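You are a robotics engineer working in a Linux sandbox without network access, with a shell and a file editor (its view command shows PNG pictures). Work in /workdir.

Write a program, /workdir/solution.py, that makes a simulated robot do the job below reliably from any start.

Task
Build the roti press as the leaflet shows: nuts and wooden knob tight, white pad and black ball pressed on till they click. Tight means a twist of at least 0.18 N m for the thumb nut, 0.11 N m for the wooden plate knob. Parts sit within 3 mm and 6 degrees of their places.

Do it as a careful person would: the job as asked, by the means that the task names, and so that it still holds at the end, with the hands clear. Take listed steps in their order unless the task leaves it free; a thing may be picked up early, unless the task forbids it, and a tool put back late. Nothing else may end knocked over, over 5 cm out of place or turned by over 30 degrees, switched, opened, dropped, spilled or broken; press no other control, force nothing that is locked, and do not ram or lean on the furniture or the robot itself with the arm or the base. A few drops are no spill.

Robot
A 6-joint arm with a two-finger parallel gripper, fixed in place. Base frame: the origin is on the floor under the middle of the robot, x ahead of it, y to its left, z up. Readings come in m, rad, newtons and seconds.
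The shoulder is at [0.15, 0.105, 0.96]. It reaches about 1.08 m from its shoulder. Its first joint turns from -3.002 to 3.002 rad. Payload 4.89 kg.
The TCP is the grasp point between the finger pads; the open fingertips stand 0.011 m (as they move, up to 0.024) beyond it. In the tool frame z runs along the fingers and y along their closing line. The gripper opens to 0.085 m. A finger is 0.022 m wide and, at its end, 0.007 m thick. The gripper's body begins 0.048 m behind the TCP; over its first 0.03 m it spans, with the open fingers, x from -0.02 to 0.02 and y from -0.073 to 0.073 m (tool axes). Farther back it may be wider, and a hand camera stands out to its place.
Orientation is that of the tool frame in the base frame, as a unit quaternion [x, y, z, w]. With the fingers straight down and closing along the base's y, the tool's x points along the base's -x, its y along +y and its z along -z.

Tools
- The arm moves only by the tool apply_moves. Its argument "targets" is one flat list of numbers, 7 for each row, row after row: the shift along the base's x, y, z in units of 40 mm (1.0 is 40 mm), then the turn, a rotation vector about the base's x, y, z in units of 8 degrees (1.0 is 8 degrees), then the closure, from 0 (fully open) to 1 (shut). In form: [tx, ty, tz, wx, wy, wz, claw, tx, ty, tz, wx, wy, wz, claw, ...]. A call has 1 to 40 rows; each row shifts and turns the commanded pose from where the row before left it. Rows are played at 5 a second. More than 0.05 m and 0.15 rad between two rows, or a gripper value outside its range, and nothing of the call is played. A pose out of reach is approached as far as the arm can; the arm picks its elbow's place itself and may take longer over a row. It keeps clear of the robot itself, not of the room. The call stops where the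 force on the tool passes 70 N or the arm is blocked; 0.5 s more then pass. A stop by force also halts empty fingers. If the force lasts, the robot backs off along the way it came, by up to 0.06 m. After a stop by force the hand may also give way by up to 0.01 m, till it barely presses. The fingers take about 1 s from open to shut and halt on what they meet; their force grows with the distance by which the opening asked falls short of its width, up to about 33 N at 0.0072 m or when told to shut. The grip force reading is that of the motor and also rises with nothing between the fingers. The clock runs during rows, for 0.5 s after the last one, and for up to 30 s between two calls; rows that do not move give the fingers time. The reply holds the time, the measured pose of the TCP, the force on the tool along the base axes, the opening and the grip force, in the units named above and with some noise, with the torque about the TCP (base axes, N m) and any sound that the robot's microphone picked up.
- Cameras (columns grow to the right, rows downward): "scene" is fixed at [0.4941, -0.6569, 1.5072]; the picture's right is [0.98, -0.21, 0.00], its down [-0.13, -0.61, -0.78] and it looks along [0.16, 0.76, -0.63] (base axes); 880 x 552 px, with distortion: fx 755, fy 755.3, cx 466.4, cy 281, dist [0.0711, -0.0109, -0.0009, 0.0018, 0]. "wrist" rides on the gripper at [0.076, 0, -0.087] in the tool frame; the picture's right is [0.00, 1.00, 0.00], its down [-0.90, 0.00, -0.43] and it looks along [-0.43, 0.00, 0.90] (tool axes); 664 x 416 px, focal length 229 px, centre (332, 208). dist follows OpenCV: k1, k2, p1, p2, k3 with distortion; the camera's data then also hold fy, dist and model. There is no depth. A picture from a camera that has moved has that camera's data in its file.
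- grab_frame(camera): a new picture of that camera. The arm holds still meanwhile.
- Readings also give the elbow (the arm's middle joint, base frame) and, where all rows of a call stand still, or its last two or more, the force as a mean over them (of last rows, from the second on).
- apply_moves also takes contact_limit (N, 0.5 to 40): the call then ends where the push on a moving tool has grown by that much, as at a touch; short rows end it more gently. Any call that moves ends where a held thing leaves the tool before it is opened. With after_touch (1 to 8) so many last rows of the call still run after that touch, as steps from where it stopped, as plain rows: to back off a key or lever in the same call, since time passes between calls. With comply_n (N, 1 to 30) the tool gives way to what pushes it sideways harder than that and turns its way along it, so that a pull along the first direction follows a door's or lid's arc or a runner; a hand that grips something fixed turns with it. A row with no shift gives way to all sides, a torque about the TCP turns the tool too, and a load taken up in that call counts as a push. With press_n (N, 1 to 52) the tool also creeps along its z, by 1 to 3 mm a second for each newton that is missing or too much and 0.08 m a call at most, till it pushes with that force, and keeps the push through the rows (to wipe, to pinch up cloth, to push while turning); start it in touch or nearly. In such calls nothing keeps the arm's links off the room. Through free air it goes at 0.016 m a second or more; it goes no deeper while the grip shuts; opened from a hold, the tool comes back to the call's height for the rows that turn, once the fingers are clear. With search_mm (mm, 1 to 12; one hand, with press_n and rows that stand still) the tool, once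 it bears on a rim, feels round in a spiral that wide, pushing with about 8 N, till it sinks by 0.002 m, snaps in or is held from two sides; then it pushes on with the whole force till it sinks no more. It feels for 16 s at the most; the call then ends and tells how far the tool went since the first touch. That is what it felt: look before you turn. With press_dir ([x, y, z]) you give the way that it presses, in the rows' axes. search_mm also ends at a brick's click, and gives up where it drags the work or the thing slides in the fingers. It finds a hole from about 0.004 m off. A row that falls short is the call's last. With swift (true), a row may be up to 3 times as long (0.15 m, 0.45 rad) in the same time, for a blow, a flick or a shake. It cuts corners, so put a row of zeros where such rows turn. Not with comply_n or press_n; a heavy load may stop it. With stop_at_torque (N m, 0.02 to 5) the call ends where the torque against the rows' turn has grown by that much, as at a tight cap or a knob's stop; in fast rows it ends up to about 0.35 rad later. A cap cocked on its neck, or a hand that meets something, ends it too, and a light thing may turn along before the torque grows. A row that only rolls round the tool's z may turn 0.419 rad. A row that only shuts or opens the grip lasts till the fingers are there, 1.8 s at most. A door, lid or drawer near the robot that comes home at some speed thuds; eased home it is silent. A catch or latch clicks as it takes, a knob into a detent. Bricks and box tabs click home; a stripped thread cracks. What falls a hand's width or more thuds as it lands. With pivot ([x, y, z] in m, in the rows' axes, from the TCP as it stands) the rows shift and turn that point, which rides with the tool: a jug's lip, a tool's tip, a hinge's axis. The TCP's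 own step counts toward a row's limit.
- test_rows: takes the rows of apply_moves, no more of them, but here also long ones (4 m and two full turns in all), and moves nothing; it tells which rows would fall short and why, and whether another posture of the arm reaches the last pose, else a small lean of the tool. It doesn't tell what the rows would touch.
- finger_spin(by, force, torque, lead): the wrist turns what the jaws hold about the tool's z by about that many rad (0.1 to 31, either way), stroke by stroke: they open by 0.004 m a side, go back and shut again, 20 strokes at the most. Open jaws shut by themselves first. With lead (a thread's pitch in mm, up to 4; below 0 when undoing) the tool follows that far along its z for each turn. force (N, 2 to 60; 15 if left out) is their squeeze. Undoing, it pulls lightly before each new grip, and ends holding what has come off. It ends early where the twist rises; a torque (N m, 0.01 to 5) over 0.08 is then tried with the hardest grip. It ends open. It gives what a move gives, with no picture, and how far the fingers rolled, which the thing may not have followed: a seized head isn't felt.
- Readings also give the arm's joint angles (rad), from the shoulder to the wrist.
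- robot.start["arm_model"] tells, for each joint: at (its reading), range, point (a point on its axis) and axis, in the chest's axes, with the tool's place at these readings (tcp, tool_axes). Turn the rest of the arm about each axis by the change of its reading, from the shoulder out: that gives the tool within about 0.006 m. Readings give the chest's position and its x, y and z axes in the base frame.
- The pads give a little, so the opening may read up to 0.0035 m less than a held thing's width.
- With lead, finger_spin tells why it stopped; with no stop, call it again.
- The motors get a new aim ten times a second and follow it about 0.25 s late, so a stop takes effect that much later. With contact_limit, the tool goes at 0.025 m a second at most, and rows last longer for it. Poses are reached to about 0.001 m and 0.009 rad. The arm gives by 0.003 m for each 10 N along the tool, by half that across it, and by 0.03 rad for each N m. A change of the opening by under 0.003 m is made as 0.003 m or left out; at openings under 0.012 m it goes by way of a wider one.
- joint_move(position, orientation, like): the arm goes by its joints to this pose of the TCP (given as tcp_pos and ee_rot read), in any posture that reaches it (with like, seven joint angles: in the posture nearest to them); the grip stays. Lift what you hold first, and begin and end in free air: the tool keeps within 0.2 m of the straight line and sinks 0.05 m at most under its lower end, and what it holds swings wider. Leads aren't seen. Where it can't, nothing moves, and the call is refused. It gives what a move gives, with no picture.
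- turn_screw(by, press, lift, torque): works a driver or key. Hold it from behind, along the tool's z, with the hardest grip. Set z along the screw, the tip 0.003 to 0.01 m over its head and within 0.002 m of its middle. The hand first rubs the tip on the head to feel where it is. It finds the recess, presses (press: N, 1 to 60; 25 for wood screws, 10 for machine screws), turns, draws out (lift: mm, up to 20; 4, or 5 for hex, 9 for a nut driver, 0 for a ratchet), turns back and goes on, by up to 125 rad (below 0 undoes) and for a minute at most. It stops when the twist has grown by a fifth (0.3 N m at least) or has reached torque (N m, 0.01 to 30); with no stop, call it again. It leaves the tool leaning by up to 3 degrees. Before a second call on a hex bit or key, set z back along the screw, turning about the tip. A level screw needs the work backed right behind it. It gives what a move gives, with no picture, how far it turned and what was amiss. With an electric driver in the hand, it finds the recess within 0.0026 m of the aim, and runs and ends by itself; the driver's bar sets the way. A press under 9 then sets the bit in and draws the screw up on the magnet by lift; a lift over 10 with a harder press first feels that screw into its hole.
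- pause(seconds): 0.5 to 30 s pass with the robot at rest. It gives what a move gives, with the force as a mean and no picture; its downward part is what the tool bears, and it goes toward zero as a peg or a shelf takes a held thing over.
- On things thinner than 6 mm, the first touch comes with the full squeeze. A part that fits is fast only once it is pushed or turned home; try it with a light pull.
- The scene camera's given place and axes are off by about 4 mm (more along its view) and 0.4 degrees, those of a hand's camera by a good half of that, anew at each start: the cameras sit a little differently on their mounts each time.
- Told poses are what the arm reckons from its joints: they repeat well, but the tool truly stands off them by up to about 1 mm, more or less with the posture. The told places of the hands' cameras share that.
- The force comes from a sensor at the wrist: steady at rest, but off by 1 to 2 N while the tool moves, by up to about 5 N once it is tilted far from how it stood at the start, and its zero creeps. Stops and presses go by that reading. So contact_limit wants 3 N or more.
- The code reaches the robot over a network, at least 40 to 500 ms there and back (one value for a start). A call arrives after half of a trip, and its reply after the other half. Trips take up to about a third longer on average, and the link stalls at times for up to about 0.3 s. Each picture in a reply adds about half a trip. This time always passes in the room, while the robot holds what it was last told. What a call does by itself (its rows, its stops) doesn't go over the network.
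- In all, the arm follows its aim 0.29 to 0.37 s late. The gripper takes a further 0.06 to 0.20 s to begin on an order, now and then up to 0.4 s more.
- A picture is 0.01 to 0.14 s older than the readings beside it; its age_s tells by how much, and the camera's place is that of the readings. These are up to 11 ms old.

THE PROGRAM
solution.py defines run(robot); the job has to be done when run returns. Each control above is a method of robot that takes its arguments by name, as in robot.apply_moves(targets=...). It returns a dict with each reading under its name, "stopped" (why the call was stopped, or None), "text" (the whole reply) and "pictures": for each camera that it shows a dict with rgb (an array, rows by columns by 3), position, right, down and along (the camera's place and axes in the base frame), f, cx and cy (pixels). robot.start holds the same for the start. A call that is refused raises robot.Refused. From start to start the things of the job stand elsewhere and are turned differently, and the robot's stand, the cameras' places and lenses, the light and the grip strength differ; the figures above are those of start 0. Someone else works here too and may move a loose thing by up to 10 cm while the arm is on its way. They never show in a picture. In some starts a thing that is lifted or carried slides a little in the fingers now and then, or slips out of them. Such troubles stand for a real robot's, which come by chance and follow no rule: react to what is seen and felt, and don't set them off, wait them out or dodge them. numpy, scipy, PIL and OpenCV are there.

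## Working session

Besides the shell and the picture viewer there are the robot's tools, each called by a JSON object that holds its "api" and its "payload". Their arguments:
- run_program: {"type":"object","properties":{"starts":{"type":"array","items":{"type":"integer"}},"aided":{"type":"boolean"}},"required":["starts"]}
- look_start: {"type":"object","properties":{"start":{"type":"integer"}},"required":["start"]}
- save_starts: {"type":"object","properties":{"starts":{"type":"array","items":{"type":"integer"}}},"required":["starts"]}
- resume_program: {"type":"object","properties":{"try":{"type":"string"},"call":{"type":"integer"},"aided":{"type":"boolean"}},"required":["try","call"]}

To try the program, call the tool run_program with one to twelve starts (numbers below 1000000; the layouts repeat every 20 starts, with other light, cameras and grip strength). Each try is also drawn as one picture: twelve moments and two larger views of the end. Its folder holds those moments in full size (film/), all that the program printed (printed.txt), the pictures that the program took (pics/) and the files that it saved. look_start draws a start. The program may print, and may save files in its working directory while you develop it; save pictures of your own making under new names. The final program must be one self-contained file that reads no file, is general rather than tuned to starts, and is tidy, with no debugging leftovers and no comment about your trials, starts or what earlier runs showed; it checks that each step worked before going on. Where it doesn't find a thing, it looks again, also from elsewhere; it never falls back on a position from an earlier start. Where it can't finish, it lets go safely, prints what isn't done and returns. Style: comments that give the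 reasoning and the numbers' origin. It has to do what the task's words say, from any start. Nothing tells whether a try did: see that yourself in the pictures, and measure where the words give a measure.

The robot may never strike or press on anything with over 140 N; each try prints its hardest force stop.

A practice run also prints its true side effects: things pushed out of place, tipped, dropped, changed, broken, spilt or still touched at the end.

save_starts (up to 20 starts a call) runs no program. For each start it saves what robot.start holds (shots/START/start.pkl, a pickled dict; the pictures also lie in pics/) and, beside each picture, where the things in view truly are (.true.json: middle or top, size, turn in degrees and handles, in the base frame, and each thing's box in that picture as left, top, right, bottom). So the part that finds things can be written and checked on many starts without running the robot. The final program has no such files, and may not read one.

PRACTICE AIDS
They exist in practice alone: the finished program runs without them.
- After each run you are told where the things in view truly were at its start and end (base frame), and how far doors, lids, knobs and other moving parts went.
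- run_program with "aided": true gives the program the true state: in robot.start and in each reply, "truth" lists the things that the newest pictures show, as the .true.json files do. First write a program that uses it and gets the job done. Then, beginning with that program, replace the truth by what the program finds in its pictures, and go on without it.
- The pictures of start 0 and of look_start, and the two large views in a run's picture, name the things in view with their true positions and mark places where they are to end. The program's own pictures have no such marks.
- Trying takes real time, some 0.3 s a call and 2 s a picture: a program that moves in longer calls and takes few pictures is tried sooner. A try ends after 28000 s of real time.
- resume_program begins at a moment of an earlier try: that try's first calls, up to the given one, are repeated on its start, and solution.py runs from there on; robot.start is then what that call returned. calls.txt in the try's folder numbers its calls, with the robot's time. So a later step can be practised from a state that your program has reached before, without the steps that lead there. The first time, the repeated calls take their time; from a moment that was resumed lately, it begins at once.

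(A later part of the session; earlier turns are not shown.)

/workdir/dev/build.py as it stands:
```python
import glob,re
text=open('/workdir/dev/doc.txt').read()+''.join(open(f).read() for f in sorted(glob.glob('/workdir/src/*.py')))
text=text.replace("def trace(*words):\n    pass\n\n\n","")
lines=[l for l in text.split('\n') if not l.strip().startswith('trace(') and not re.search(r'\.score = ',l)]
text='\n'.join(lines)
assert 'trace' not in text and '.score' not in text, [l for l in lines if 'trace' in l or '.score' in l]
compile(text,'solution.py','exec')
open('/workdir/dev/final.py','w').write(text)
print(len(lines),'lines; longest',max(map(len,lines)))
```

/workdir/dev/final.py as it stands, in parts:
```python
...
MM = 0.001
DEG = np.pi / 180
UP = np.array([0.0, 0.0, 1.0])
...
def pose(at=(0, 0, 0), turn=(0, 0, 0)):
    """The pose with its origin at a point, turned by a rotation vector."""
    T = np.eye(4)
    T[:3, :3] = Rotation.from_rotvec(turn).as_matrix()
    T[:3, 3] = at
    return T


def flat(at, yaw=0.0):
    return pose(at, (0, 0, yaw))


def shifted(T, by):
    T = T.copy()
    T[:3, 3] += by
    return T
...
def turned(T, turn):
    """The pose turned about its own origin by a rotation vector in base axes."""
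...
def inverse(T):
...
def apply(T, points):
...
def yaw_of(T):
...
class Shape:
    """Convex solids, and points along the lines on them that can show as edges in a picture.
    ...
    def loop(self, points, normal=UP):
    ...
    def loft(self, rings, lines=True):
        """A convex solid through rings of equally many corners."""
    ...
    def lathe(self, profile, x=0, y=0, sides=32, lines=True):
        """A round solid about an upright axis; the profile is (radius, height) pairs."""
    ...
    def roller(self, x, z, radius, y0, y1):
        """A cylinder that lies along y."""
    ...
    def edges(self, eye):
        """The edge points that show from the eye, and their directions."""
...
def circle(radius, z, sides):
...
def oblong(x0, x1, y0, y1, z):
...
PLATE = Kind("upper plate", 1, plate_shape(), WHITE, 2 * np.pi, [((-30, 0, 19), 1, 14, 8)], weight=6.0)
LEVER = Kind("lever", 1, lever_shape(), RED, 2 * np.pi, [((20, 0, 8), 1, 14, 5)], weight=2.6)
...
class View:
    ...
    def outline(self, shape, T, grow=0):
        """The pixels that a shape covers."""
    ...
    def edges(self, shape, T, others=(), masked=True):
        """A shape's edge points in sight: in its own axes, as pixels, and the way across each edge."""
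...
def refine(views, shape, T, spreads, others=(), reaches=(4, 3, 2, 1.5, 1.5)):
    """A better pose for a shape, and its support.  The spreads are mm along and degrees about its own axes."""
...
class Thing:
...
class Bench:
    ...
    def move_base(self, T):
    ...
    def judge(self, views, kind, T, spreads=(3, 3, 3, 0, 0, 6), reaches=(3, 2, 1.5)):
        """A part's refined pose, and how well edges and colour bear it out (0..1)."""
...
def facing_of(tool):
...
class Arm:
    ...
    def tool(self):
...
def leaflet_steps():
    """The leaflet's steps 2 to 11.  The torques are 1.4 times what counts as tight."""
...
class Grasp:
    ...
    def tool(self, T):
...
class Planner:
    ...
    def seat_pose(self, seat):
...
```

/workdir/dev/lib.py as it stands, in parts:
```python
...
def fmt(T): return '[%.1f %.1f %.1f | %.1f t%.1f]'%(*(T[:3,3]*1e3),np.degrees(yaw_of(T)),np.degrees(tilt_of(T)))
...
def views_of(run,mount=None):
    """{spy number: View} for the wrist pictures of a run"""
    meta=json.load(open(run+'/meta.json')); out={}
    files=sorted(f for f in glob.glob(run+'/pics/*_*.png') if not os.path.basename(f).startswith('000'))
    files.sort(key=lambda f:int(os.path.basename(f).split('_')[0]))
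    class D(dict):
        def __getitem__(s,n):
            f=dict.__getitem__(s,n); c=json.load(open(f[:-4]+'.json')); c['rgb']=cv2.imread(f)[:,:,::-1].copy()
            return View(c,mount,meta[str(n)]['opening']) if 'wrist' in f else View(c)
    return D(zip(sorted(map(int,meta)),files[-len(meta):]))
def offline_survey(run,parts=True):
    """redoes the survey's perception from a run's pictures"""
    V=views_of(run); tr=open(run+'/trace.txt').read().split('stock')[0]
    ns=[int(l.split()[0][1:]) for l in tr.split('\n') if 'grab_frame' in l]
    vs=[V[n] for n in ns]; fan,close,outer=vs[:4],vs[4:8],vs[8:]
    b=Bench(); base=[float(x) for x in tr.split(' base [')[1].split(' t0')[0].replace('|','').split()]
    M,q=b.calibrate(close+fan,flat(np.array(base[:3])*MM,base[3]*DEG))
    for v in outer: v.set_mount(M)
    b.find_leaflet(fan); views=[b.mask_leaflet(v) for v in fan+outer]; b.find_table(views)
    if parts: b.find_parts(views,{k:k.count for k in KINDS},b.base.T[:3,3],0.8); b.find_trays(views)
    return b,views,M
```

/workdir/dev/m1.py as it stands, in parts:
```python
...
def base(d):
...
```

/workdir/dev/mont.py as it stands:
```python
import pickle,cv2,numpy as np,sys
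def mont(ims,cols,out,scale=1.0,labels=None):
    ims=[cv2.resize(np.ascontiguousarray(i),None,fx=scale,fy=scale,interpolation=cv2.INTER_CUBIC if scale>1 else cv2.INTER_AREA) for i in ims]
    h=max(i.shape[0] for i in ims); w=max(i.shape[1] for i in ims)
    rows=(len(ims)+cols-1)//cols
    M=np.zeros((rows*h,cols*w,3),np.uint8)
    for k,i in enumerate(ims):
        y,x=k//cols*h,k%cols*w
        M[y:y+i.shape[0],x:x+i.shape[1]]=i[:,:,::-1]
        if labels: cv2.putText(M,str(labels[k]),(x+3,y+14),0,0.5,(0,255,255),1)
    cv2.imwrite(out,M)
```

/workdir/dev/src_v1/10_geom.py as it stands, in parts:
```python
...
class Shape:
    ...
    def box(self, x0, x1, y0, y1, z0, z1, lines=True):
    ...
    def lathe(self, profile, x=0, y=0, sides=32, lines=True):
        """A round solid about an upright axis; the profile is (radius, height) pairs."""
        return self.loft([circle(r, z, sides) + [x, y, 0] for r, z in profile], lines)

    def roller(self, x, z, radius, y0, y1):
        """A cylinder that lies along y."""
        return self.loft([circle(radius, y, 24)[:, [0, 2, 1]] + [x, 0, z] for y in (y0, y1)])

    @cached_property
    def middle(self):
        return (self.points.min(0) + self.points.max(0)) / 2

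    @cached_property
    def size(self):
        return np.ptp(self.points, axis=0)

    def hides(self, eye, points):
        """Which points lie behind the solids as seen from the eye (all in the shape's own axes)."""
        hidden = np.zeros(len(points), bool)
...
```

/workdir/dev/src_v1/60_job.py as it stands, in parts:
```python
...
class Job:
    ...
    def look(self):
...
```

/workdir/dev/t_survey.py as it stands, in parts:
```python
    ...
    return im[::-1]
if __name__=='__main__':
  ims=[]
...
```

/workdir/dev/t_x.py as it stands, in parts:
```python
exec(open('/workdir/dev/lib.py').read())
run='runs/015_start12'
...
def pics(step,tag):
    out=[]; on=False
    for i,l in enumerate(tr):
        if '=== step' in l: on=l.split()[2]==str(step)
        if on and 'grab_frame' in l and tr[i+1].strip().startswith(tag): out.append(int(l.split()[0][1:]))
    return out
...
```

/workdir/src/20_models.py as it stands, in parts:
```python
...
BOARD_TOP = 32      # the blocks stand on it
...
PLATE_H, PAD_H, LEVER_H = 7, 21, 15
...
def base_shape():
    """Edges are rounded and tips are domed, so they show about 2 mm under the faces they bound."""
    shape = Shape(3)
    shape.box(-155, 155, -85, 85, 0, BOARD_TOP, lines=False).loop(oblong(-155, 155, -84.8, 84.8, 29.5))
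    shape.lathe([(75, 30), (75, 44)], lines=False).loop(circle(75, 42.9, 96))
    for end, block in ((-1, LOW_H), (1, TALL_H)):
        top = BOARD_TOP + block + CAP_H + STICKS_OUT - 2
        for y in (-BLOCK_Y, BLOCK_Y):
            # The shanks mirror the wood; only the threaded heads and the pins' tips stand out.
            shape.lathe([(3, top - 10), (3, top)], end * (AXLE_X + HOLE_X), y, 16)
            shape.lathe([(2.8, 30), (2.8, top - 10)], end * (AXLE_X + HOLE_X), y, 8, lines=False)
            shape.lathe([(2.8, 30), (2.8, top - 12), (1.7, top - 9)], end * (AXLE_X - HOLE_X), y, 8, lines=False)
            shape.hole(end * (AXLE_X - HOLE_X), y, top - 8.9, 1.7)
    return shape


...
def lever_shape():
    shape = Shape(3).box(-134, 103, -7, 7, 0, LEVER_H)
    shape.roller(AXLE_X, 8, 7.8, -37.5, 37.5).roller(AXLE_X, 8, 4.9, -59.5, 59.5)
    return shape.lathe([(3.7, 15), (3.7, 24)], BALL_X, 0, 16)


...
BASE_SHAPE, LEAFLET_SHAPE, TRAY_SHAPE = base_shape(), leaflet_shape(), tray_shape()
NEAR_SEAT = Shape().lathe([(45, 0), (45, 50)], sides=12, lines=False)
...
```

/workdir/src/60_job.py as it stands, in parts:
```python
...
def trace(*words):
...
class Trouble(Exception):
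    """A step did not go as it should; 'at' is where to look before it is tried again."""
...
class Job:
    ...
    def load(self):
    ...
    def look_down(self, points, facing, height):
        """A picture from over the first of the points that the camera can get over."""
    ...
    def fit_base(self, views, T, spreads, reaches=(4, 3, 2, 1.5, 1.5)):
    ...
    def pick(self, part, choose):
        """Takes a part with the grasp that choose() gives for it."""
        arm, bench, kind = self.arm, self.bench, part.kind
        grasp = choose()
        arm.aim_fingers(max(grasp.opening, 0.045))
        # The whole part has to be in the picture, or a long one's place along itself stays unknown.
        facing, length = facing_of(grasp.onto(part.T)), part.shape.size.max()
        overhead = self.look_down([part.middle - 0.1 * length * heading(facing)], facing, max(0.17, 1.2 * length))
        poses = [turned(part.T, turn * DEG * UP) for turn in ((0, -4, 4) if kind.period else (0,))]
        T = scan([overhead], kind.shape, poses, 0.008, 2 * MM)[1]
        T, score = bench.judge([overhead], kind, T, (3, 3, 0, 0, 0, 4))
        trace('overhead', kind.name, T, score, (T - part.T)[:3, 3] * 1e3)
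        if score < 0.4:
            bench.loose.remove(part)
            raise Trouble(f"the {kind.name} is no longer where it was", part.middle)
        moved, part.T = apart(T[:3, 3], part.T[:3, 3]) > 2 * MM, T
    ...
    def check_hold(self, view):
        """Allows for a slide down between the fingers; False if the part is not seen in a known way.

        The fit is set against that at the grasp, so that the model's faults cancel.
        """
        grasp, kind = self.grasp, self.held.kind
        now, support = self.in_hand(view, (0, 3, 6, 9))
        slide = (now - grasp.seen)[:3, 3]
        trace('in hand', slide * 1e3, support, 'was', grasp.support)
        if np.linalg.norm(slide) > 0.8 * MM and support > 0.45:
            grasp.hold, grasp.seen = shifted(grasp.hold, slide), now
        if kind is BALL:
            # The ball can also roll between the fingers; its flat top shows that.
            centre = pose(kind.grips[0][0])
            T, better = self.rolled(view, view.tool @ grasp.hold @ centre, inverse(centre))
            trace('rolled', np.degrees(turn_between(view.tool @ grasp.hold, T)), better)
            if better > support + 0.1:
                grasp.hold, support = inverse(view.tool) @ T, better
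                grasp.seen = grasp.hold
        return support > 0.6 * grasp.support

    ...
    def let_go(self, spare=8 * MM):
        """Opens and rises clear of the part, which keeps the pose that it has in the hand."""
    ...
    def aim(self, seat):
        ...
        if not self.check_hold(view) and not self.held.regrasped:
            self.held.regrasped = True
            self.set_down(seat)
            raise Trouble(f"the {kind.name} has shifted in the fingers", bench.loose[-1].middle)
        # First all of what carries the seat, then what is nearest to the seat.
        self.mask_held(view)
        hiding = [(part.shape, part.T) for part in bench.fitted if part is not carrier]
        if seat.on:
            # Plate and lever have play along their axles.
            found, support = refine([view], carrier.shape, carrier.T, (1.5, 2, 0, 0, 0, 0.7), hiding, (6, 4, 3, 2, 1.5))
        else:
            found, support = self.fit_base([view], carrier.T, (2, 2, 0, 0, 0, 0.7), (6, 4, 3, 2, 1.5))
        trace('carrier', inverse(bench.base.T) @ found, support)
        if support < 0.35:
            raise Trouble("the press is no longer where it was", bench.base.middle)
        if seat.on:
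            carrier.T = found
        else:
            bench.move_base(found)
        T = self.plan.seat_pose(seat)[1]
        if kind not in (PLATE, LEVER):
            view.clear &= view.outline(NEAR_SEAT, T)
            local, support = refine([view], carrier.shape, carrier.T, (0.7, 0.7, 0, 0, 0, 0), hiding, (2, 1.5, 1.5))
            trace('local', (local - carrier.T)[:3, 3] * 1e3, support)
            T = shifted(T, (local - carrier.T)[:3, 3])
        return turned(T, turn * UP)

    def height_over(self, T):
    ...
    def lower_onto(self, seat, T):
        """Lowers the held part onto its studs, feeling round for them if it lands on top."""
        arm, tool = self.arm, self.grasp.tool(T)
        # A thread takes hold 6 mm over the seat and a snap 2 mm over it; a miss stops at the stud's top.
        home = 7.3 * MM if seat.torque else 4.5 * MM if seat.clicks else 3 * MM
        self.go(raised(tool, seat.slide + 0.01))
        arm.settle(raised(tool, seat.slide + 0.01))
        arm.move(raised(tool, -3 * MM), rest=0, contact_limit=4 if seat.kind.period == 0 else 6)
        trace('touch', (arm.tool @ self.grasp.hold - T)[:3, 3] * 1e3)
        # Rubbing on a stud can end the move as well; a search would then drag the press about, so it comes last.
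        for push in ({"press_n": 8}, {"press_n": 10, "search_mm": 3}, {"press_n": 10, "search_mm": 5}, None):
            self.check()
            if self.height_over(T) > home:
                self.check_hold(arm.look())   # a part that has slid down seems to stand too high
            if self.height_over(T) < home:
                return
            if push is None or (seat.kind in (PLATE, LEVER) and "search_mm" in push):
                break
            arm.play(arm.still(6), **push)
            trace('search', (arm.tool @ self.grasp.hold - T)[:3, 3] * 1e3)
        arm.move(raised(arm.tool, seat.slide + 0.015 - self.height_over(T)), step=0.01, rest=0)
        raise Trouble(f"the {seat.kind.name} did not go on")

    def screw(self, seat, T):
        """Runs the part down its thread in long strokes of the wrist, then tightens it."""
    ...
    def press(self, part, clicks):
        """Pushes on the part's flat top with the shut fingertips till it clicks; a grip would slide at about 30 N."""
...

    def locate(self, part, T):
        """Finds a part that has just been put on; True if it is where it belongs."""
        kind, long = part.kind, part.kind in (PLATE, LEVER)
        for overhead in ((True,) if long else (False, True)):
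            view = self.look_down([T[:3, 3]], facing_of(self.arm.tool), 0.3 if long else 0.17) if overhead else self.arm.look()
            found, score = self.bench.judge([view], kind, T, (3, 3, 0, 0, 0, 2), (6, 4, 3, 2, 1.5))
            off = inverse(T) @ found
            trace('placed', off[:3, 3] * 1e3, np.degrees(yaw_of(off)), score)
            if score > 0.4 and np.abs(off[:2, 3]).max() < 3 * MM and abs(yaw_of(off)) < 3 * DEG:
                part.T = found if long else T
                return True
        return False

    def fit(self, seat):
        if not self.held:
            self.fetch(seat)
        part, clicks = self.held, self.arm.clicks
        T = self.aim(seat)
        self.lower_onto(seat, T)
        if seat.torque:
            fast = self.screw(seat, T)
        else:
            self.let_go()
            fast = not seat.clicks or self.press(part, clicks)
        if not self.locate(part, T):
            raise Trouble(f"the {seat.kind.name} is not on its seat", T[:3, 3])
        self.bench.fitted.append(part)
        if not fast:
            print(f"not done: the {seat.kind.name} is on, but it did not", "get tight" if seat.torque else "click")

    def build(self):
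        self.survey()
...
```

View /workdir/v/m.png

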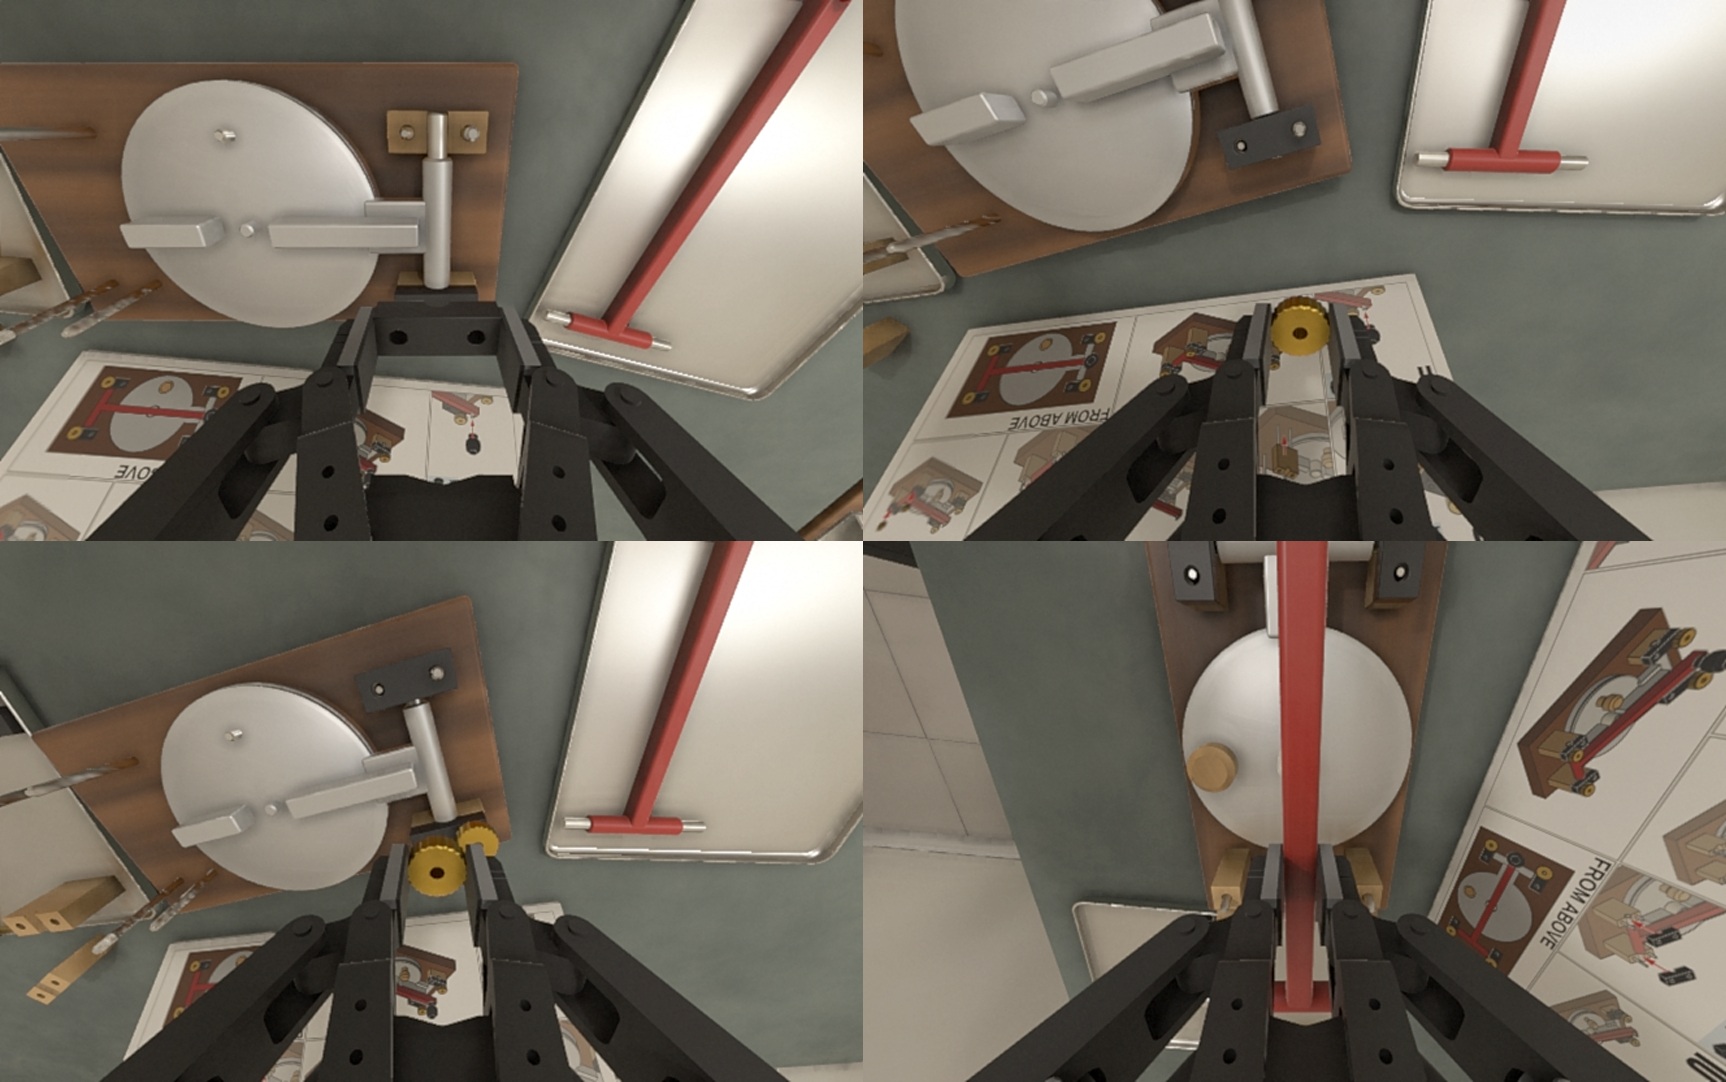

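```bash
cd /workdir && python3 - <<'E'
import re
p='src/20_models.py'; s=open(p).read()
s=s.replace('''    shape.box(-155, 155, -85, 85, 0, BOARD_TOP, lines=False).loop(oblong(-155, 155, -84.8, 84.8, 29.5))
    shape.lathe([(75, 30), (75, 44)], lines=False).loop(circle(75, 42.9, 96))
''','''    foot, rim = (oblong(-155, 155, -84.8, 84.8, z) for z in (0, 29.5))
    shape.loft([foot, rim, oblong(-150, 150, -80, 80, BOARD_TOP)], lines=False).loop(rim)
    shape.lathe([(75, 30), (75, 42.9), (72, 44)], lines=False).loop(circle(75, 42.9, 96))
''')
open(p,'w').write(s)
E
cat > dev/t_aim.py <<'E'
# redoes each aim of recorded runs; compares the seat found with where the part came to sit
exec(open('/workdir/dev/lib.py').read())
import re
from multiprocessing import Pool
def aims(run):
    tr=open(run+'/trace.txt').read().split('\n'); out=[]; step=None; cur=None; hold=None
    for i,l in enumerate(tr):
        w=l.split()
        if not w: continue
        if '=== step' in l: step=int(w[2]); cur=None
        if w[0]=='gripped': hold=np.array(l.split('hold [')[1].split(']')[0].split(),float)*MM
        if 'grab_frame' in l: pic=int(w[0][1:])
        if l.startswith('#') and ' F ' in l:
            tcp=np.array(re.search(r't\d+ \[([^\]]*)\]',l).group(1).split(),float)*MM
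        if w[0]=='carrier': cur=dict(step=step,pic=pic,hold=hold,line=l.strip(),events=[]); out.append(cur)
        if cur and w[0] in('touch','search'):
            cur['events'].append(np.array(l.split('[')[1].split(']')[0].split(),float)); cur['tcp']=tcp
    return out
def fitted_for(b,step):
    job=Planner(None,b); b.fitted=[]
    for s in leaflet_steps()[:step]: b.fitted.append(Thing(s.kind.shape,job.seat_pose(s)[1],s.kind))
    return job
def one(run):
    b,views,M=offline_survey(run,False); V=views_of(run,M); out=[run+' '+fmt(b.base.T)+' mount %s'%(M[:3,3]*1e3)]; B=b.base.T.copy()
    for a in aims(run):
        seat=leaflet_steps()[a['step']]
        if seat.on: continue
        b.base.T=B; plan=fitted_for(b,a['step']); v=V[a['pic']]
        hiding=[(p.shape,p.T) for p in b.fitted]
        held=seat.kind.shape
        T0=plan.seat_pose(seat)[1]
        # crude mask of the held part: both ways round
        for turn in (0,np.pi/2,np.pi,-np.pi/2) if seat.kind.period==np.pi else (0,):
            H=flat(apply(v.tool,a['hold']),facing_of(v.tool)+turn if seat.kind.period==np.pi else yaw_of(T0))
            v.clear&=~v.outline(held,H,grow=3)
        F,q=refine([v],BASE_SHAPE,B,(2,2,0,0,0,.7),hiding,(6,4,3,2,1.5))
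        n=len(v.edges(BASE_SHAPE,F,hiding)[0])
        S=apply(F,seat.at); clear=v.clear.copy()
        v.clear&=v.outline(NEAR_SEAT,flat(S))
        L,ql=refine([v],BASE_SHAPE,F,(.7,.7,0,0,0,0),hiding,(2,1.5,1.5)); v.clear=clear
        s='%2d %-11s #%d n%3d q%.2f  seat-survey %s yaw %5.2f local %s q%.2f'%(a['step'],seat.kind.name,a['pic'],n,q,(S-T0[:3,3])[:2]*1e3,np.degrees(yaw_of(inverse(B)@F)),(L-F)[:2,3]*1e3,ql)
        if 'tcp' in a:
            meta=json.load(open(run+'/meta.json'))[str(a['pic'])]
            sat=a['tcp']+(v.tool[:3,3]-meta['tcp'])+v.tool[:3,:3]@a['hold']
            s+='  sat-seat %s  z %s'%((sat-S)[:2]*1e3,[round(e[2],1) for e in a['events']])
        out.append(s)
    return '\n'.join(out)
if __name__=='__main__':
    with Pool(6) as p:
        for o in p.imap(one,sys.argv[1:]): print(o)
E
nproc; time python3 dev/t_aim.py runs/015_start23 runs/014_start17 runs/015_start11 runs/014_start3 2>&1 | sed 's/np.float64//g'
```

```text
2
runs/015_start23 [642.9 333.3 740.6 | -38.4 t0.0] mount [-1.61 -1.74 -2.01]
 0 low block   #39 n281 q0.93  seat-survey [0.36 0.23] yaw  0.03 local [0.03 0.08] q0.84  sat-seat [-0.23 -0.08]  z [(-0.4)]
 1 low block   #55 n406 q0.80  seat-survey [ 0.28 -0.27] yaw  0.03 local [0.16 0.02] q0.87  sat-seat [0.43 0.72]  z [(0.2)]
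 2 upper plate #70 n325 q0.89  seat-survey [0.24 0.85] yaw  0.08 local [0.04 0.03] q0.97  sat-seat [-0.42 -0.7 ]  z [(-0.9)]
 3 cap         #87 n225 q0.85  seat-survey [0.55 0.18] yaw  0.03 local [-0.07 -0.08] q0.88  sat-seat [-0.18  0.08]  z [(-0.9)]
 4 cap         #102 n328 q0.77  seat-survey [ 0.16 -0.22] yaw -0.08 local [-0.09  0.09] q0.82  sat-seat [-0.24 -1.44]  z [(22.4), (3.7), (0.1)]
 5 thumb nut   #124 n231 q0.77  seat-survey [ 0.15 -0.29] yaw  0.11 local [-0.53  0.3 ] q0.78  sat-seat [-1.46  0.27]  z [(9.7), (9.9), (5.8)]
 6 thumb nut   #174 n362 q0.81  seat-survey [-1.01 -0.58] yaw  0.23 local [-0.05  0.09] q0.92  sat-seat [-0.51  0.27]  z [(10.5), (10.4), (6.3)]
 9 tall block  #287 n227 q0.84  seat-survey [-0.47  0.56] yaw  0.29 local [0.09 0.21] q0.88  sat-seat [-1.04  0.01]  z [(-0.2)]
10 tall block  #317 n205 q0.83  seat-survey [-0.23  0.58] yaw  0.06 local [-0.12 -0.16] q0.79  sat-seat [0.21 1.03]  z [(0.0)]
11 lever       #332 n152 q0.79  seat-survey [-0.07 -0.09] yaw  0.26 local [0. 0.] q0.00
11 lever       #340 n150 q0.83  seat-survey [-0.08 -0.1 ] yaw  0.17 local [0. 0.] q0.00
11 lever       #348 n150 q0.71  seat-survey [-0.1  -0.13] yaw  0.20 local [0. 0.] q0.00
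11 lever       #356 n152 q0.81  seat-survey [-0.18 -0.23] yaw  0.24 local [0. 0.] q0.00
11 lever       #364 n150 q0.81  seat-survey [-0.17 -0.21] yaw  0.16 local [0. 0.] q0.00  sat-seat [-247.04  225.  ]  z [(-3.3)]
runs/014_start17 [570.3 344.7 740.0 | -39.8 t0.0] mount [ 0.8   1.03 -0.85]
 0 low block   #39 n274 q0.96  seat-survey [0.08 0.23] yaw  0.04 local [-0.04  0.02] q0.90  sat-seat [ 0.26 -0.02]  z [(0.2)]
 1 low block   #54 n395 q0.83  seat-survey [ 0.2  -0.26] yaw  0.02 local [0.1  0.04] q0.86  sat-seat [0.37 0.21]  z [(-0.0)]
 2 upper plate #69 n302 q0.88  seat-survey [0.65 0.61] yaw  0.17 local [0.01 0.05] q0.99  sat-seat [-0.62 -1.21]  z [(-1.7)]
 3 cap         #87 n225 q0.79  seat-survey [0.34 0.3 ] yaw  0.00 local [-0.09 -0.05] q0.71  sat-seat [-0.45 -0.37]  z [(1.9)]
 4 cap         #102 n321 q0.79  seat-survey [-0.11 -0.26] yaw -0.04 local [-0.14  0.1 ] q0.81  sat-seat [-0.67 -1.1 ]  z [(22.1), (6.4), (0.3)]
 5 thumb nut   #121 n204 q0.88  seat-survey [ 1.4 -0.7] yaw -0.04 local [ 0.09 -0.05] q0.80  sat-seat [-2.08  0.66]  z [(6.7)]
 6 thumb nut   #166 n346 q0.89  seat-survey [-0.14 -0.13] yaw -0.08 local [-0.14  0.17] q0.93  sat-seat [-0.79  0.28]  z [(10.1), (10.3), (6.3)]
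 9 tall block  #282 n266 q0.87  seat-survey [ 0.08 -0.11] yaw -0.01 local [0.15 0.14] q0.93  sat-seat [-0.81  0.15]  z [(0.5)]
10 tall block  #310 n241 q0.74  seat-survey [-0.15  0.42] yaw -0.11 local [-0.12 -0.16] q0.69  sat-seat [0.19 0.07]  z [(0.2)]
11 lever       #328 n145 q0.78  seat-survey [0.23 0.28] yaw -0.11 local [0. 0.] q0.00
11 lever       #336 n144 q0.87  seat-survey [0.23 0.28] yaw  0.03 local [0. 0.] q0.00
11 lever       #344 n144 q0.79  seat-survey [0.32 0.38] yaw -0.02 local [0. 0.] q0.00
11 lever       #352 n144 q0.84  seat-survey [0.32 0.39] yaw  0.03 local [0. 0.] q0.00
11 lever       #360 n144 q0.85  seat-survey [0.14 0.17] yaw -0.01 local [0. 0.] q0.00  sat-seat [-307.79  152.21]  z [(-1.9)]
runs/015_start11 [587.8 202.9 740.3 | -130.4 t0.0] mount [-0.05  2.81 -3.68]
 0 low block   #39 n258 q0.81  seat-survey [ 0.   -0.35] yaw  0.05 local [ 0.06 -0.05] q0.88  sat-seat [0.12 0.45]  z [(0.4)]
 1 low block   #66 n477 q0.83  seat-survey [0.02 0.03] yaw -0.13 local [0.02 0.06] q0.85  sat-seat [0.12 0.47]  z [(-0.7)]
 2 upper plate #82 n310 q0.82  seat-survey [0.36 0.05] yaw  0.10 local [0.15 0.1 ] q0.96  sat-seat [-1.16  0.3 ]  z [(-1.1)]
 3 cap         #98 n226 q0.77  seat-survey [ 0.48 -0.35] yaw -0.06 local [ 0.07 -0.02] q0.77  sat-seat [-0.22  0.37]  z [(0.8)]
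 4 cap         #116 n328 q0.76  seat-survey [-0.34 -0.12] yaw  0.14 local [0.22 0.23] q0.73  sat-seat [0.66 0.  ]  z [(0.1)]
 5 thumb nut   #132 n145 q0.90  seat-survey [ 0.38 -0.58] yaw -0.15 local [ 0.03 -0.06] q0.90  sat-seat [-0.93  0.91]  z [(5.6)]
 6 thumb nut   #176 n186 q0.77  seat-survey [-0.17  0.19] yaw  0.19 local [0.16 0.29] q0.87  sat-seat [-0.44 -1.19]  z [(9.5), (9.3)]
 9 tall block  #292 n303 q0.79  seat-survey [-0.01 -0.42] yaw  0.06 local [0.08 0.03] q0.77  sat-seat [-1.29  1.37]  z [(71.6), (56.8), (-0.0)]
10 tall block  #314 n247 q0.83  seat-survey [0.31 1.12] yaw -0.05 local [-0.16  0.2 ] q0.88  sat-seat [-0.48  0.35]  z [(0.1)]
11 lever       #329 n142 q0.91  seat-survey [-0.09  0.07] yaw  0.11 local [0. 0.] q0.00
11 lever       #337 n142 q0.85  seat-survey [-0.01  0.01] yaw  0.13 local [0. 0.] q0.00
11 lever       #345 n142 q0.85  seat-survey [-0.32  0.27] yaw  0.08 local [0. 0.] q0.00
11 lever       #353 n142 q0.91  seat-survey [-0.08  0.07] yaw  0.08 local [0. 0.] q0.00
11 lever       #361 n141 q0.86  seat-survey [-0.23  0.19] yaw  0.07 local [0. 0.] q0.00  sat-seat [-168.95  280.78]  z [(-2.8)]
runs/014_start3 [644.6 331.3 740.0 | -38.5 t0.0] mount [-1.4   0.04 -2.82]
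 0 low block   #39 n279 q0.92  seat-survey [0.23 0.  ] yaw -0.01 local [0.07 0.  ] q0.85  sat-seat [-0.2   0.14]  z [(-0.6)]
 1 low block   #54 n387 q0.84  seat-survey [-0.13 -0.45] yaw -0.02 local [0.11 0.04] q0.86  sat-seat [-0.04  0.73]  z [(-0.5)]
 2 upper plate #69 n320 q0.93  seat-survey [0.43 0.58] yaw  0.21 local [ 0.07 -0.02] q0.99  sat-seat [-0.98  0.07]  z [(-1.3)]
 3 cap         #85 n224 q0.86  seat-survey [ 0.36 -0.24] yaw  0.12 local [-0.04 -0.16] q0.78  sat-seat [-0.01 -0.34]  z [(-0.8)]
 4 cap         #100 n315 q0.77  seat-survey [ 0.25 -0.29] yaw -0.06 local [-0.15  0.04] q0.74  sat-seat [-0.28  0.23]  z [(0.4)]
 5 thumb nut   #115 n238 q0.85  seat-survey [0.32 0.03] yaw -0.03 local [-0.15  0.17] q0.83  sat-seat [-0.57 -0.08]  z [(6.1)]
 6 thumb nut   #159 n353 q0.88  seat-survey [-0.09  0.04] yaw -0.02 local [-0.08  0.1 ] q0.92  sat-seat [-0.48 -0.07]  z [(5.5)]
 9 tall block  #269 n260 q0.80  seat-survey [-0.31  0.38] yaw  0.11 local [0.17 0.07] q0.75  sat-seat [-0.67  0.35]  z [(-0.0)]
10 tall block  #297 n228 q0.84  seat-survey [-0.36  0.48] yaw -0.26 local [-0.05 -0.3 ] q0.71  sat-seat [ 0.15 -0.05]  z [(-0.9)]
11 lever       #312 n147 q0.84  seat-survey [0.1  0.12] yaw  0.16 local [0. 0.] q0.00
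11 lever       #320 n148 q0.81  seat-survey [0.01 0.01] yaw -0.01 local [0. 0.] q0.00
11 lever       #328 n148 q0.81  seat-survey [-0.13 -0.16] yaw  0.07 local [0. 0.] q0.00
11 lever       #336 n148 q0.78  seat-survey [-0.07 -0.09] yaw  0.15 local [0. 0.] q0.00
11 lever       #344 n148 q0.84  seat-survey [-0.02 -0.03] yaw -0.01 local [0. 0.] q0.00  sat-seat [-250.5   224.53]  z [(-0.7)]
real	0m5.802s
user	0m10.161s
sys	0m0.920s
```

```bash
cd /workdir && cat > dev/t_x.py <<'E'
exec(open('/workdir/dev/lib.py').read())
def bar(w,r,h=15,x0=-134,x1=103):
    a=np.radians([0,30,60,90])
    ring=np.vstack([np.c_[sy*(w-r)+r*np.cos(a+k*np.pi/2), h/2+sz*(h/2-r)+r*np.sin(a+k*np.pi/2)] for k,(sy,sz) in enumerate([(1,1),(-1,1),(-1,-1),(1,-1)])])
    shape=Shape(3).loft([np.c_[np.full(len(ring),x),ring] for x in (x0,x1)])
    shape.roller(AXLE_X, 8, 7.8, -37.5, 37.5).roller(AXLE_X, 8, 4.9, -59.5, 59.5)
    return shape.lathe([(3.7, 15), (3.7, 24)], BALL_X, 0, 16)
cases=[]
for run in ['runs/015_start12','runs/014_start10','runs/015_start23','runs/014_start17','runs/015_start11']:
    b,views,M=offline_survey(run,False)
    V=views_of(run,M); tr=open(run+'/trace.txt').read().split('\n')
    def pics(step,tag):
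        out=[]; on=False
        for i,l in enumerate(tr):
            if '=== step' in l: on=l.split()[2]==str(step)
            if on and 'grab_frame' in l and tr[i+1].strip().startswith(tag): out.append((int(l.split()[0][1:]),tr[i+1]))
        return out
    n,l=pics(11,'both')[0]; x=[float(t) for t in l.split('[')[1].split(' t0')[0].replace('|','').split()]
    T=flat(np.array(x[:3])*MM,x[3]*DEG); T[2,3]=b.level+4*MM
    cases.append((run,'tray',[V[pics(11,'overhead')[0][0]]],T)); cases.append((run,'near',[V[n]],T))
    L=b.base.T@pose((0,0,0.073))
    for tag,step in (('placed',11),('in hand',16),('in hand',12),('in hand',14)):
        for n,l in pics(step,tag)[:1]: cases.append((run,tag+str(step),[V[n]],L))
pickle.dump([(r,t,T) for r,t,v,T in cases],open('/tmp/c.pkl','wb'))
for name,S in [('old',LEVER.shape)]+[((w,r),bar(w,r)) for w in (6.6,7,7.4) for r in (1,2,3)]:
    res=[refine(v,S,T,(1.5,2,0,0,0,.7),reaches=(4,3,2,1.5)) for r,t,v,T in cases]
    print(name,'%.3f'%np.mean([q for _,q in res]),np.array([q for _,q in res]))
    if name in('old',(7,2)):
        for (r,t,v,T),(F,q) in zip(cases,res):
            if t not in('tray','near'): print('     ',r,t,fmt(inverse(T)@F),'%.2f'%q)
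E
python3 dev/t_x.py
```

```text
old 0.785 [0.87 0.78 0.81 0.82 0.53 0.53 0.88 0.9  0.92 0.79 0.56 0.56 0.91 0.86 0.91 0.86 0.86 0.78]
      runs/015_start12 placed11 [1.4 1.6 0.0 | -0.1 t0.0] 0.81
      runs/015_start12 in hand16 [-0.1 1.8 0.0 | -0.2 t0.0] 0.82
      runs/015_start12 in hand12 [0.7 1.6 0.0 | 0.1 t0.0] 0.53
      runs/015_start12 in hand14 [1.1 0.5 0.0 | -0.0 t0.0] 0.53
      runs/014_start10 placed11 [0.1 1.0 0.0 | -0.1 t0.0] 0.92
      runs/014_start10 in hand16 [0.0 0.9 0.0 | -0.4 t0.0] 0.79
      runs/014_start10 in hand12 [-0.3 0.7 0.0 | -0.4 t0.0] 0.56
      runs/014_start10 in hand14 [0.1 1.5 0.0 | -0.8 t0.0] 0.56
(6.6, 1) 0.825 [0.87 0.93 0.77 0.81 0.73 0.55 0.87 0.92 0.88 0.81 0.76 0.56 0.9  0.94 0.9  0.89 0.85 0.89]
(6.6, 2) 0.820 [0.87 0.93 0.78 0.81 0.71 0.55 0.88 0.91 0.85 0.78 0.75 0.56 0.91 0.92 0.9  0.88 0.86 0.9 ]
(6.6, 3) 0.807 [0.87 0.93 0.77 0.82 0.7  0.46 0.88 0.89 0.84 0.78 0.73 0.53 0.91 0.91 0.91 0.85 0.86 0.89]
(7, 1) 0.802 [0.86 0.79 0.8  0.82 0.64 0.49 0.87 0.91 0.93 0.75 0.75 0.56 0.9  0.89 0.9  0.92 0.85 0.81]
(7, 2) 0.822 [0.87 0.8  0.8  0.83 0.72 0.55 0.87 0.92 0.93 0.79 0.79 0.58 0.91 0.91 0.9  0.91 0.85 0.88]
      runs/015_start12 placed11 [1.5 1.6 0.0 | -0.2 t0.0] 0.80
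      runs/015_start12 in hand16 [0.2 1.9 0.0 | -0.1 t0.0] 0.83
      runs/015_start12 in hand12 [0.7 1.0 0.0 | -0.1 t0.0] 0.72
      runs/015_start12 in hand14 [1.0 1.8 0.0 | -0.6 t0.0] 0.55
      runs/014_start10 placed11 [0.4 0.9 0.0 | -0.2 t0.0] 0.93
      runs/014_start10 in hand16 [0.1 1.1 0.0 | -0.2 t0.0] 0.79
      runs/014_start10 in hand12 [-0.4 0.2 0.0 | -0.3 t0.0] 0.79
      runs/014_start10 in hand14 [0.1 1.0 0.0 | -0.6 t0.0] 0.58
(7, 3) 0.829 [0.87 0.87 0.79 0.82 0.71 0.56 0.87 0.92 0.91 0.82 0.78 0.56 0.91 0.92 0.9  0.91 0.85 0.93]
(7.4, 1) 0.669 [0.86 0.56 0.73 0.6  0.46 0.43 0.86 0.54 0.92 0.57 0.73 0.56 0.88 0.54 0.88 0.55 0.84 0.52]
(7.4, 2) 0.682 [0.86 0.53 0.73 0.63 0.59 0.45 0.86 0.54 0.87 0.64 0.77 0.52 0.89 0.56 0.89 0.55 0.84 0.54]
(7.4, 3) 0.704 [0.86 0.57 0.73 0.63 0.69 0.55 0.87 0.57 0.91 0.63 0.79 0.55 0.89 0.56 0.9  0.55 0.85 0.56]
```

```bash
cd /workdir && python3 - <<'E'
p='src/10_geom.py'; s=open(p).read()
s=s.replace('''    @cached_property
    def middle(self):
        return (self.points.min(0)''','''    def bar(self, x0, x1, half, height, radius):
        """A bar along x whose long edges are rounded."""
        arcs = circle(radius, 0, 12)[np.add.outer([0, 3, 6, 9], range(4)) % 12, :2]
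        section = arcs + np.array([(1, 1), (-1, 1), (-1, -1), (1, -1)])[:, None] * (half - radius, height / 2 - radius)
        return self.loft([np.c_[np.full(16, x), section.reshape(-1, 2) + (0, height / 2)] for x in (x0, x1)])

    @cached_property
    def middle(self):
        return (self.points.min(0)''')
open(p,'w').write(s)
p='src/20_models.py'; s=open(p).read()
s=s.replace("shape = Shape(3).box(-134, 103, -7, 7, 0, LEVER_H)","shape = Shape(3).bar(-134, 103, 6.85, LEVER_H, 2.3)")
open(p,'w').write(s)
E
sed -i 's/^for name,S in .*/for name,S in [("old",LEVER.shape)]:/' dev/t_x.py; python3 dev/t_x.py; grep -v '^#' runs/015_start12/trace.txt | cut -c1-170 | sed -n '/step 16/,$p' | head -30;  grep -v '^#' runs/014_start15/trace.txt | cut -c1-170 | grep -B12 -A14 slipped | head -90
```

```text
old 0.830 [0.87 0.94 0.79 0.82 0.71 0.55 0.87 0.92 0.88 0.81 0.76 0.57 0.91 0.93 0.9  0.91 0.85 0.93]
      runs/015_start12 placed11 [1.4 1.6 0.0 | -0.2 t0.0] 0.79
      runs/015_start12 in hand16 [0.0 1.9 0.0 | -0.2 t0.0] 0.82
      runs/015_start12 in hand12 [0.7 1.1 0.0 | -0.2 t0.0] 0.71
      runs/015_start12 in hand14 [1.0 1.9 0.0 | -0.6 t0.0] 0.55
      runs/014_start10 placed11 [0.2 1.0 0.0 | -0.1 t0.0] 0.88
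      runs/014_start10 in hand16 [0.1 1.0 0.0 | -0.3 t0.0] 0.81
      runs/014_start10 in hand12 [-0.3 0.4 0.0 | -0.3 t0.0] 0.76
      runs/014_start10 in hand14 [0.2 0.8 0.0 | -0.5 t0.0] 0.57
    === step 16 black ball
    overhead black ball [726.6 -200.6 743.3 | 0.0 t0.0] 0.68 [-0.15  0.16  0.  ]
    both [726.7 -200.5 743.3 | 0.0 t0.0] 0.72 over floor -1.08 cost 0.06
    gripped [0.28 0.56 0.  ] 0.79 hold [-0.62  0.36 38.29] seen [-0.    0.    0.07] 0.80
    load 0.80
    in hand [ 0.   -0.    0.19] 0.71 was 0.80
    rolled [-1.05  2.09  0.01] 0.82
    carrier [1.4 2.3 73.0 | 0.6 t0.0] 0.41
    local [-0.06 -0.23  0.  ] 0.27
    touch [-0.47  0.33  8.75]
    in hand [-0.01 -0.01 -0.15] 0.72 was 0.80
    rolled [2.05 2.01 0.01] 0.90
    search [-0.7   0.82  7.45]
    in hand [-0.01 -0.   -0.07] 0.86 was 0.80
    rolled [ 0.45 -0.32 -0.03] 0.86
    search [-0.24  2.83  7.89]
    in hand [-0.07 -0.01 -0.87] 0.67 was 0.80
    rolled [0.19 2.58 0.09] 0.80
    search [-3.07  5.73 -1.1 ]
    on top [0.74 0.06 0.2 ]
    placed [-4.17  4.48  0.  ] -0.00 0.65
    placed [0.72 0.67 0.  ] -0.00 0.36
    TROUBLE the black ball is not on its seat
    === step 16 black ball
    base again [514.9 192.9 740.4 | 33.9 t0.0] 0.60
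    stock missing ['black ball']
    base again [513.8 192.8 740.4 | 34.8 t0.0] 0.84
    stock missing ['black ball']
    TROUBLE no black ball is in sight
    === step 16 black ball
    both [741.4 -43.8 744.4 | 134.2 t0.0] 0.95 over floor 0.14 cost 0.11
    gripped [-0.19  0.14  0.  ] 0.91 hold [-0.79  0.53 23.58] seen [-0.    0.    0.02] 0.90
    load 0.60
    in hand [ 0.   -0.01  0.14] 0.80 was 0.90
    carrier [-0.0 0.2 0.0 | 0.3 t0.0] 0.68
    local [0.25 0.14 0.  ] 0.75
    touch [ 0.1  -0.02  0.03]
    placed [-0.33 -0.27  0.  ] 0.20 0.90
    === step 5 thumb nut
    overhead thumb nut [808.3 -198.0 744.2 | 0.0 t0.0] 0.85 [-0.11  0.12  0.  ]
    both [808.5 -197.6 743.9 | 0.0 t0.0] 0.90 over floor -0.37 cost 0.00
    gripped [0.01 0.18 0.  ] 0.75 hold [ 0.72  0.26 28.72] seen [ 0.   -0.   -0.02] 0.75
    TROUBLE the thumb nut slipped out of the fingers
    === step 5 thumb nut
    stock missing []
    overhead thumb nut [806.8 -201.0 744.2 | 0.0 t0.0] 0.94 [0.37 0.04 0.  ]
    both [806.8 -200.9 743.7 | 0.0 t0.0] 0.90 over floor -0.57 cost 0.00
    gripped [0.41 0.67 0.  ] 0.84 hold [ 0.12  0.33 29.03] seen [ 0.    0.   -0.01] 0.84
    load -0.30
    in hand [ 0.    0.   -0.22] 0.87 was 0.84
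    carrier [0.1 -0.1 0.0 | 0.0 t0.0] 0.80
    local [-0.    0.01  0.  ] 0.97
    touch [-0.27 -0.09  5.53]
    screwed 0.00 [-0.65 -0.06  0.14]
    placed [-0.4   0.07  0.  ] -0.00 0.93
    === step 6 thumb nut
    overhead thumb nut [852.0 -154.2 743.5 | 0.0 t0.0] 0.81 [-0.25 -0.23  0.  ]
--
    in hand [-0.   -0.    0.65] 0.97 was 0.78
    carrier [-0.0 0.0 0.0 | -0.0 t0.0] 0.00
    TROUBLE the press is no longer where it was
    === step 11 lever
    base again [600.5 101.2 740.2 | -154.4 t0.0] 0.00
    stock missing []
    in hand [-0.02 -0.01  5.63] 0.94 was 0.78
    carrier [-0.0 0.0 0.0 | -0.0 t0.0] 0.00
    TROUBLE the press is no longer where it was
    === step 11 lever
    base again [600.5 101.2 740.2 | -154.4 t0.0] 0.00
    stock missing []
    TROUBLE the lever slipped out of the fingers
```

```bash
cd /workdir && python3 - <<'E'
p='src/60_job.py'; s=open(p).read()
def rep(a,b):
    global s
    assert s.count(a)==1,(a,s.count(a))
    s=s.replace(a,b)
rep('''        if np.linalg.norm(slide) > 0.8 * MM and support > 0.45:
''','''        # The lever's narrow bar tells too little of its height; it is set down by feel alone.
        if np.linalg.norm(slide) > 0.8 * MM and support > 0.45 and kind is not LEVER:
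''')
rep('''            # Plate and lever have play along their axles.
            found, support = refine([view], carrier.shape, carrier.T, (1.5, 2, 0, 0, 0, 0.7), hiding, (6, 4, 3, 2, 1.5))
        else:
            found, support = self.fit_base([view], carrier.T, (2, 2, 0, 0, 0, 0.7), (6, 4, 3, 2, 1.5))
        trace('carrier', inverse(bench.base.T) @ found, support)
        if support < 0.35:
            raise Trouble("the press is no longer where it was", bench.base.middle)
        if seat.on:
            carrier.T = found
        else:
            bench.move_base(found)
        T = self.plan.seat_pose(seat)[1]
        if kind not in (PLATE, LEVER):
            view.clear &= view.outline(NEAR_SEAT, T)
            local, support = refine([view], carrier.shape, carrier.T, (0.7, 0.7, 0, 0, 0, 0), hiding, (2, 1.5, 1.5))
            trace('local', (local - carrier.T)[:3, 3] * 1e3, support)
            T = shifted(T, (local - carrier.T)[:3, 3])
        return turned(T, turn * UP)
''','''            # Plate and lever have 2.5 mm of play each way along their axles.
            found, support = max((refine([view], carrier.shape, carrier.T @ pose((0, y * MM, 0)),
                                         (1.5, 2, 0, 0, 0, 0.7), hiding) for y in (-2, 0, 2)), key=lambda f: f[1])
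        else:
            found, support = self.fit_base([view], carrier.T, (2, 2, 0, 0, 0, 0.7), (6, 4, 3, 2, 1.5))
        trace('carrier', inverse(bench.base.T) @ found, support)
        if support < 0.5:
            raise Trouble("the press is no longer where it was", bench.base.middle)
        if not seat.on:
            bench.move_base(found)
        if kind not in (PLATE, LEVER):
            view.clear &= view.outline(NEAR_SEAT, found @ pose(seat.at))
            local, support = refine([view], carrier.shape, found, (0.7, 0.7, 0, 0, 0, 0), hiding, (2, 1.5, 1.5))
            trace('local', (local - found)[:3, 3] * 1e3, support)
            found = local
        return found @ flat(seat.at, turn)
''')
rep('''        home = 7.3 * MM if seat.torque else 4.5 * MM if seat.clicks else 3 * MM
''','''        home = (7.3 if seat.torque else 4.5 if seat.clicks else 12 if seat.kind is LEVER else 3) * MM
''')
rep('''        for overhead in ((True,) if long else (False, True)):
            view = self.look_down([T[:3, 3]], facing_of(self.arm.tool), 0.3 if long else 0.17) if overhead else self.arm.look()
            found, score = self.bench.judge([view], kind, T, (3, 3, 0, 0, 0, 2), (6, 4, 3, 2, 1.5))
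            off = inverse(T) @ found
            trace('placed', off[:3, 3] * 1e3, np.degrees(yaw_of(off)), score)
            if score > 0.4 and np.abs(off[:2, 3]).max() < 3 * MM and abs(yaw_of(off)) < 3 * DEG:
                part.T = found if long else T
                return True
        return False
''','''        for overhead in ((True,) if long else (False, True)):
            view = self.look_down([T[:3, 3]], facing_of(self.arm.tool), 0.3 if long else 0.17) if overhead else self.arm.look()
            found, score = self.bench.judge([view], kind, T, (3, 3, 0, 0, 0, 2), (6, 4, 3, 2, 1.5))
            off = inverse(T) @ found
            trace('placed', off[:3, 3] * 1e3, np.degrees(yaw_of(off)), score)
            if score > 0.4 and np.abs(off[:2, 3]).max() < 3.5 * MM and abs(yaw_of(off)) < 3 * DEG:
                return True
        return False
''')
rep('''        if seat.torque:
            fast = self.screw(seat, T)
        else:
            self.let_go()
            fast = not seat.clicks or self.press(part, clicks)
        if not self.locate(part, T):
            raise Trouble(f"the {seat.kind.name} is not on its seat", T[:3, 3])
        self.bench.fitted.append(part)
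        if not fast:
''','''        if seat.torque:
            fast = self.screw(seat, T)
        else:
            self.let_go()
            fast = seat.clicks and self.press(part, clicks)
        # A tight thread or a click proves that a part is on; all else has to be seen.
        if not fast and not self.locate(part.kind, T):
            raise Trouble(f"the {seat.kind.name} is not on its seat", T[:3, 3])
        part.T = T
        self.bench.fitted.append(part)
        if (seat.torque or seat.clicks) and not fast:
''')
rep('''    def locate(self, part, T):
        """Finds a part that has just been put on; True if it is where it belongs."""
        kind, long = part.kind, part.kind in (PLATE, LEVER)
''','''    def locate(self, kind, T):
        """Finds a part that has just been put on; True if it is where it belongs."""
        long = kind in (PLATE, LEVER)
''')
open(p,'w').write(s)
E
cat solution.py | head -3; python3 dev/build.py
```

```text
exec(open('/workdir/dev/lib.py').read())
import traceback
_run = run
1678 lines; longest 129
```

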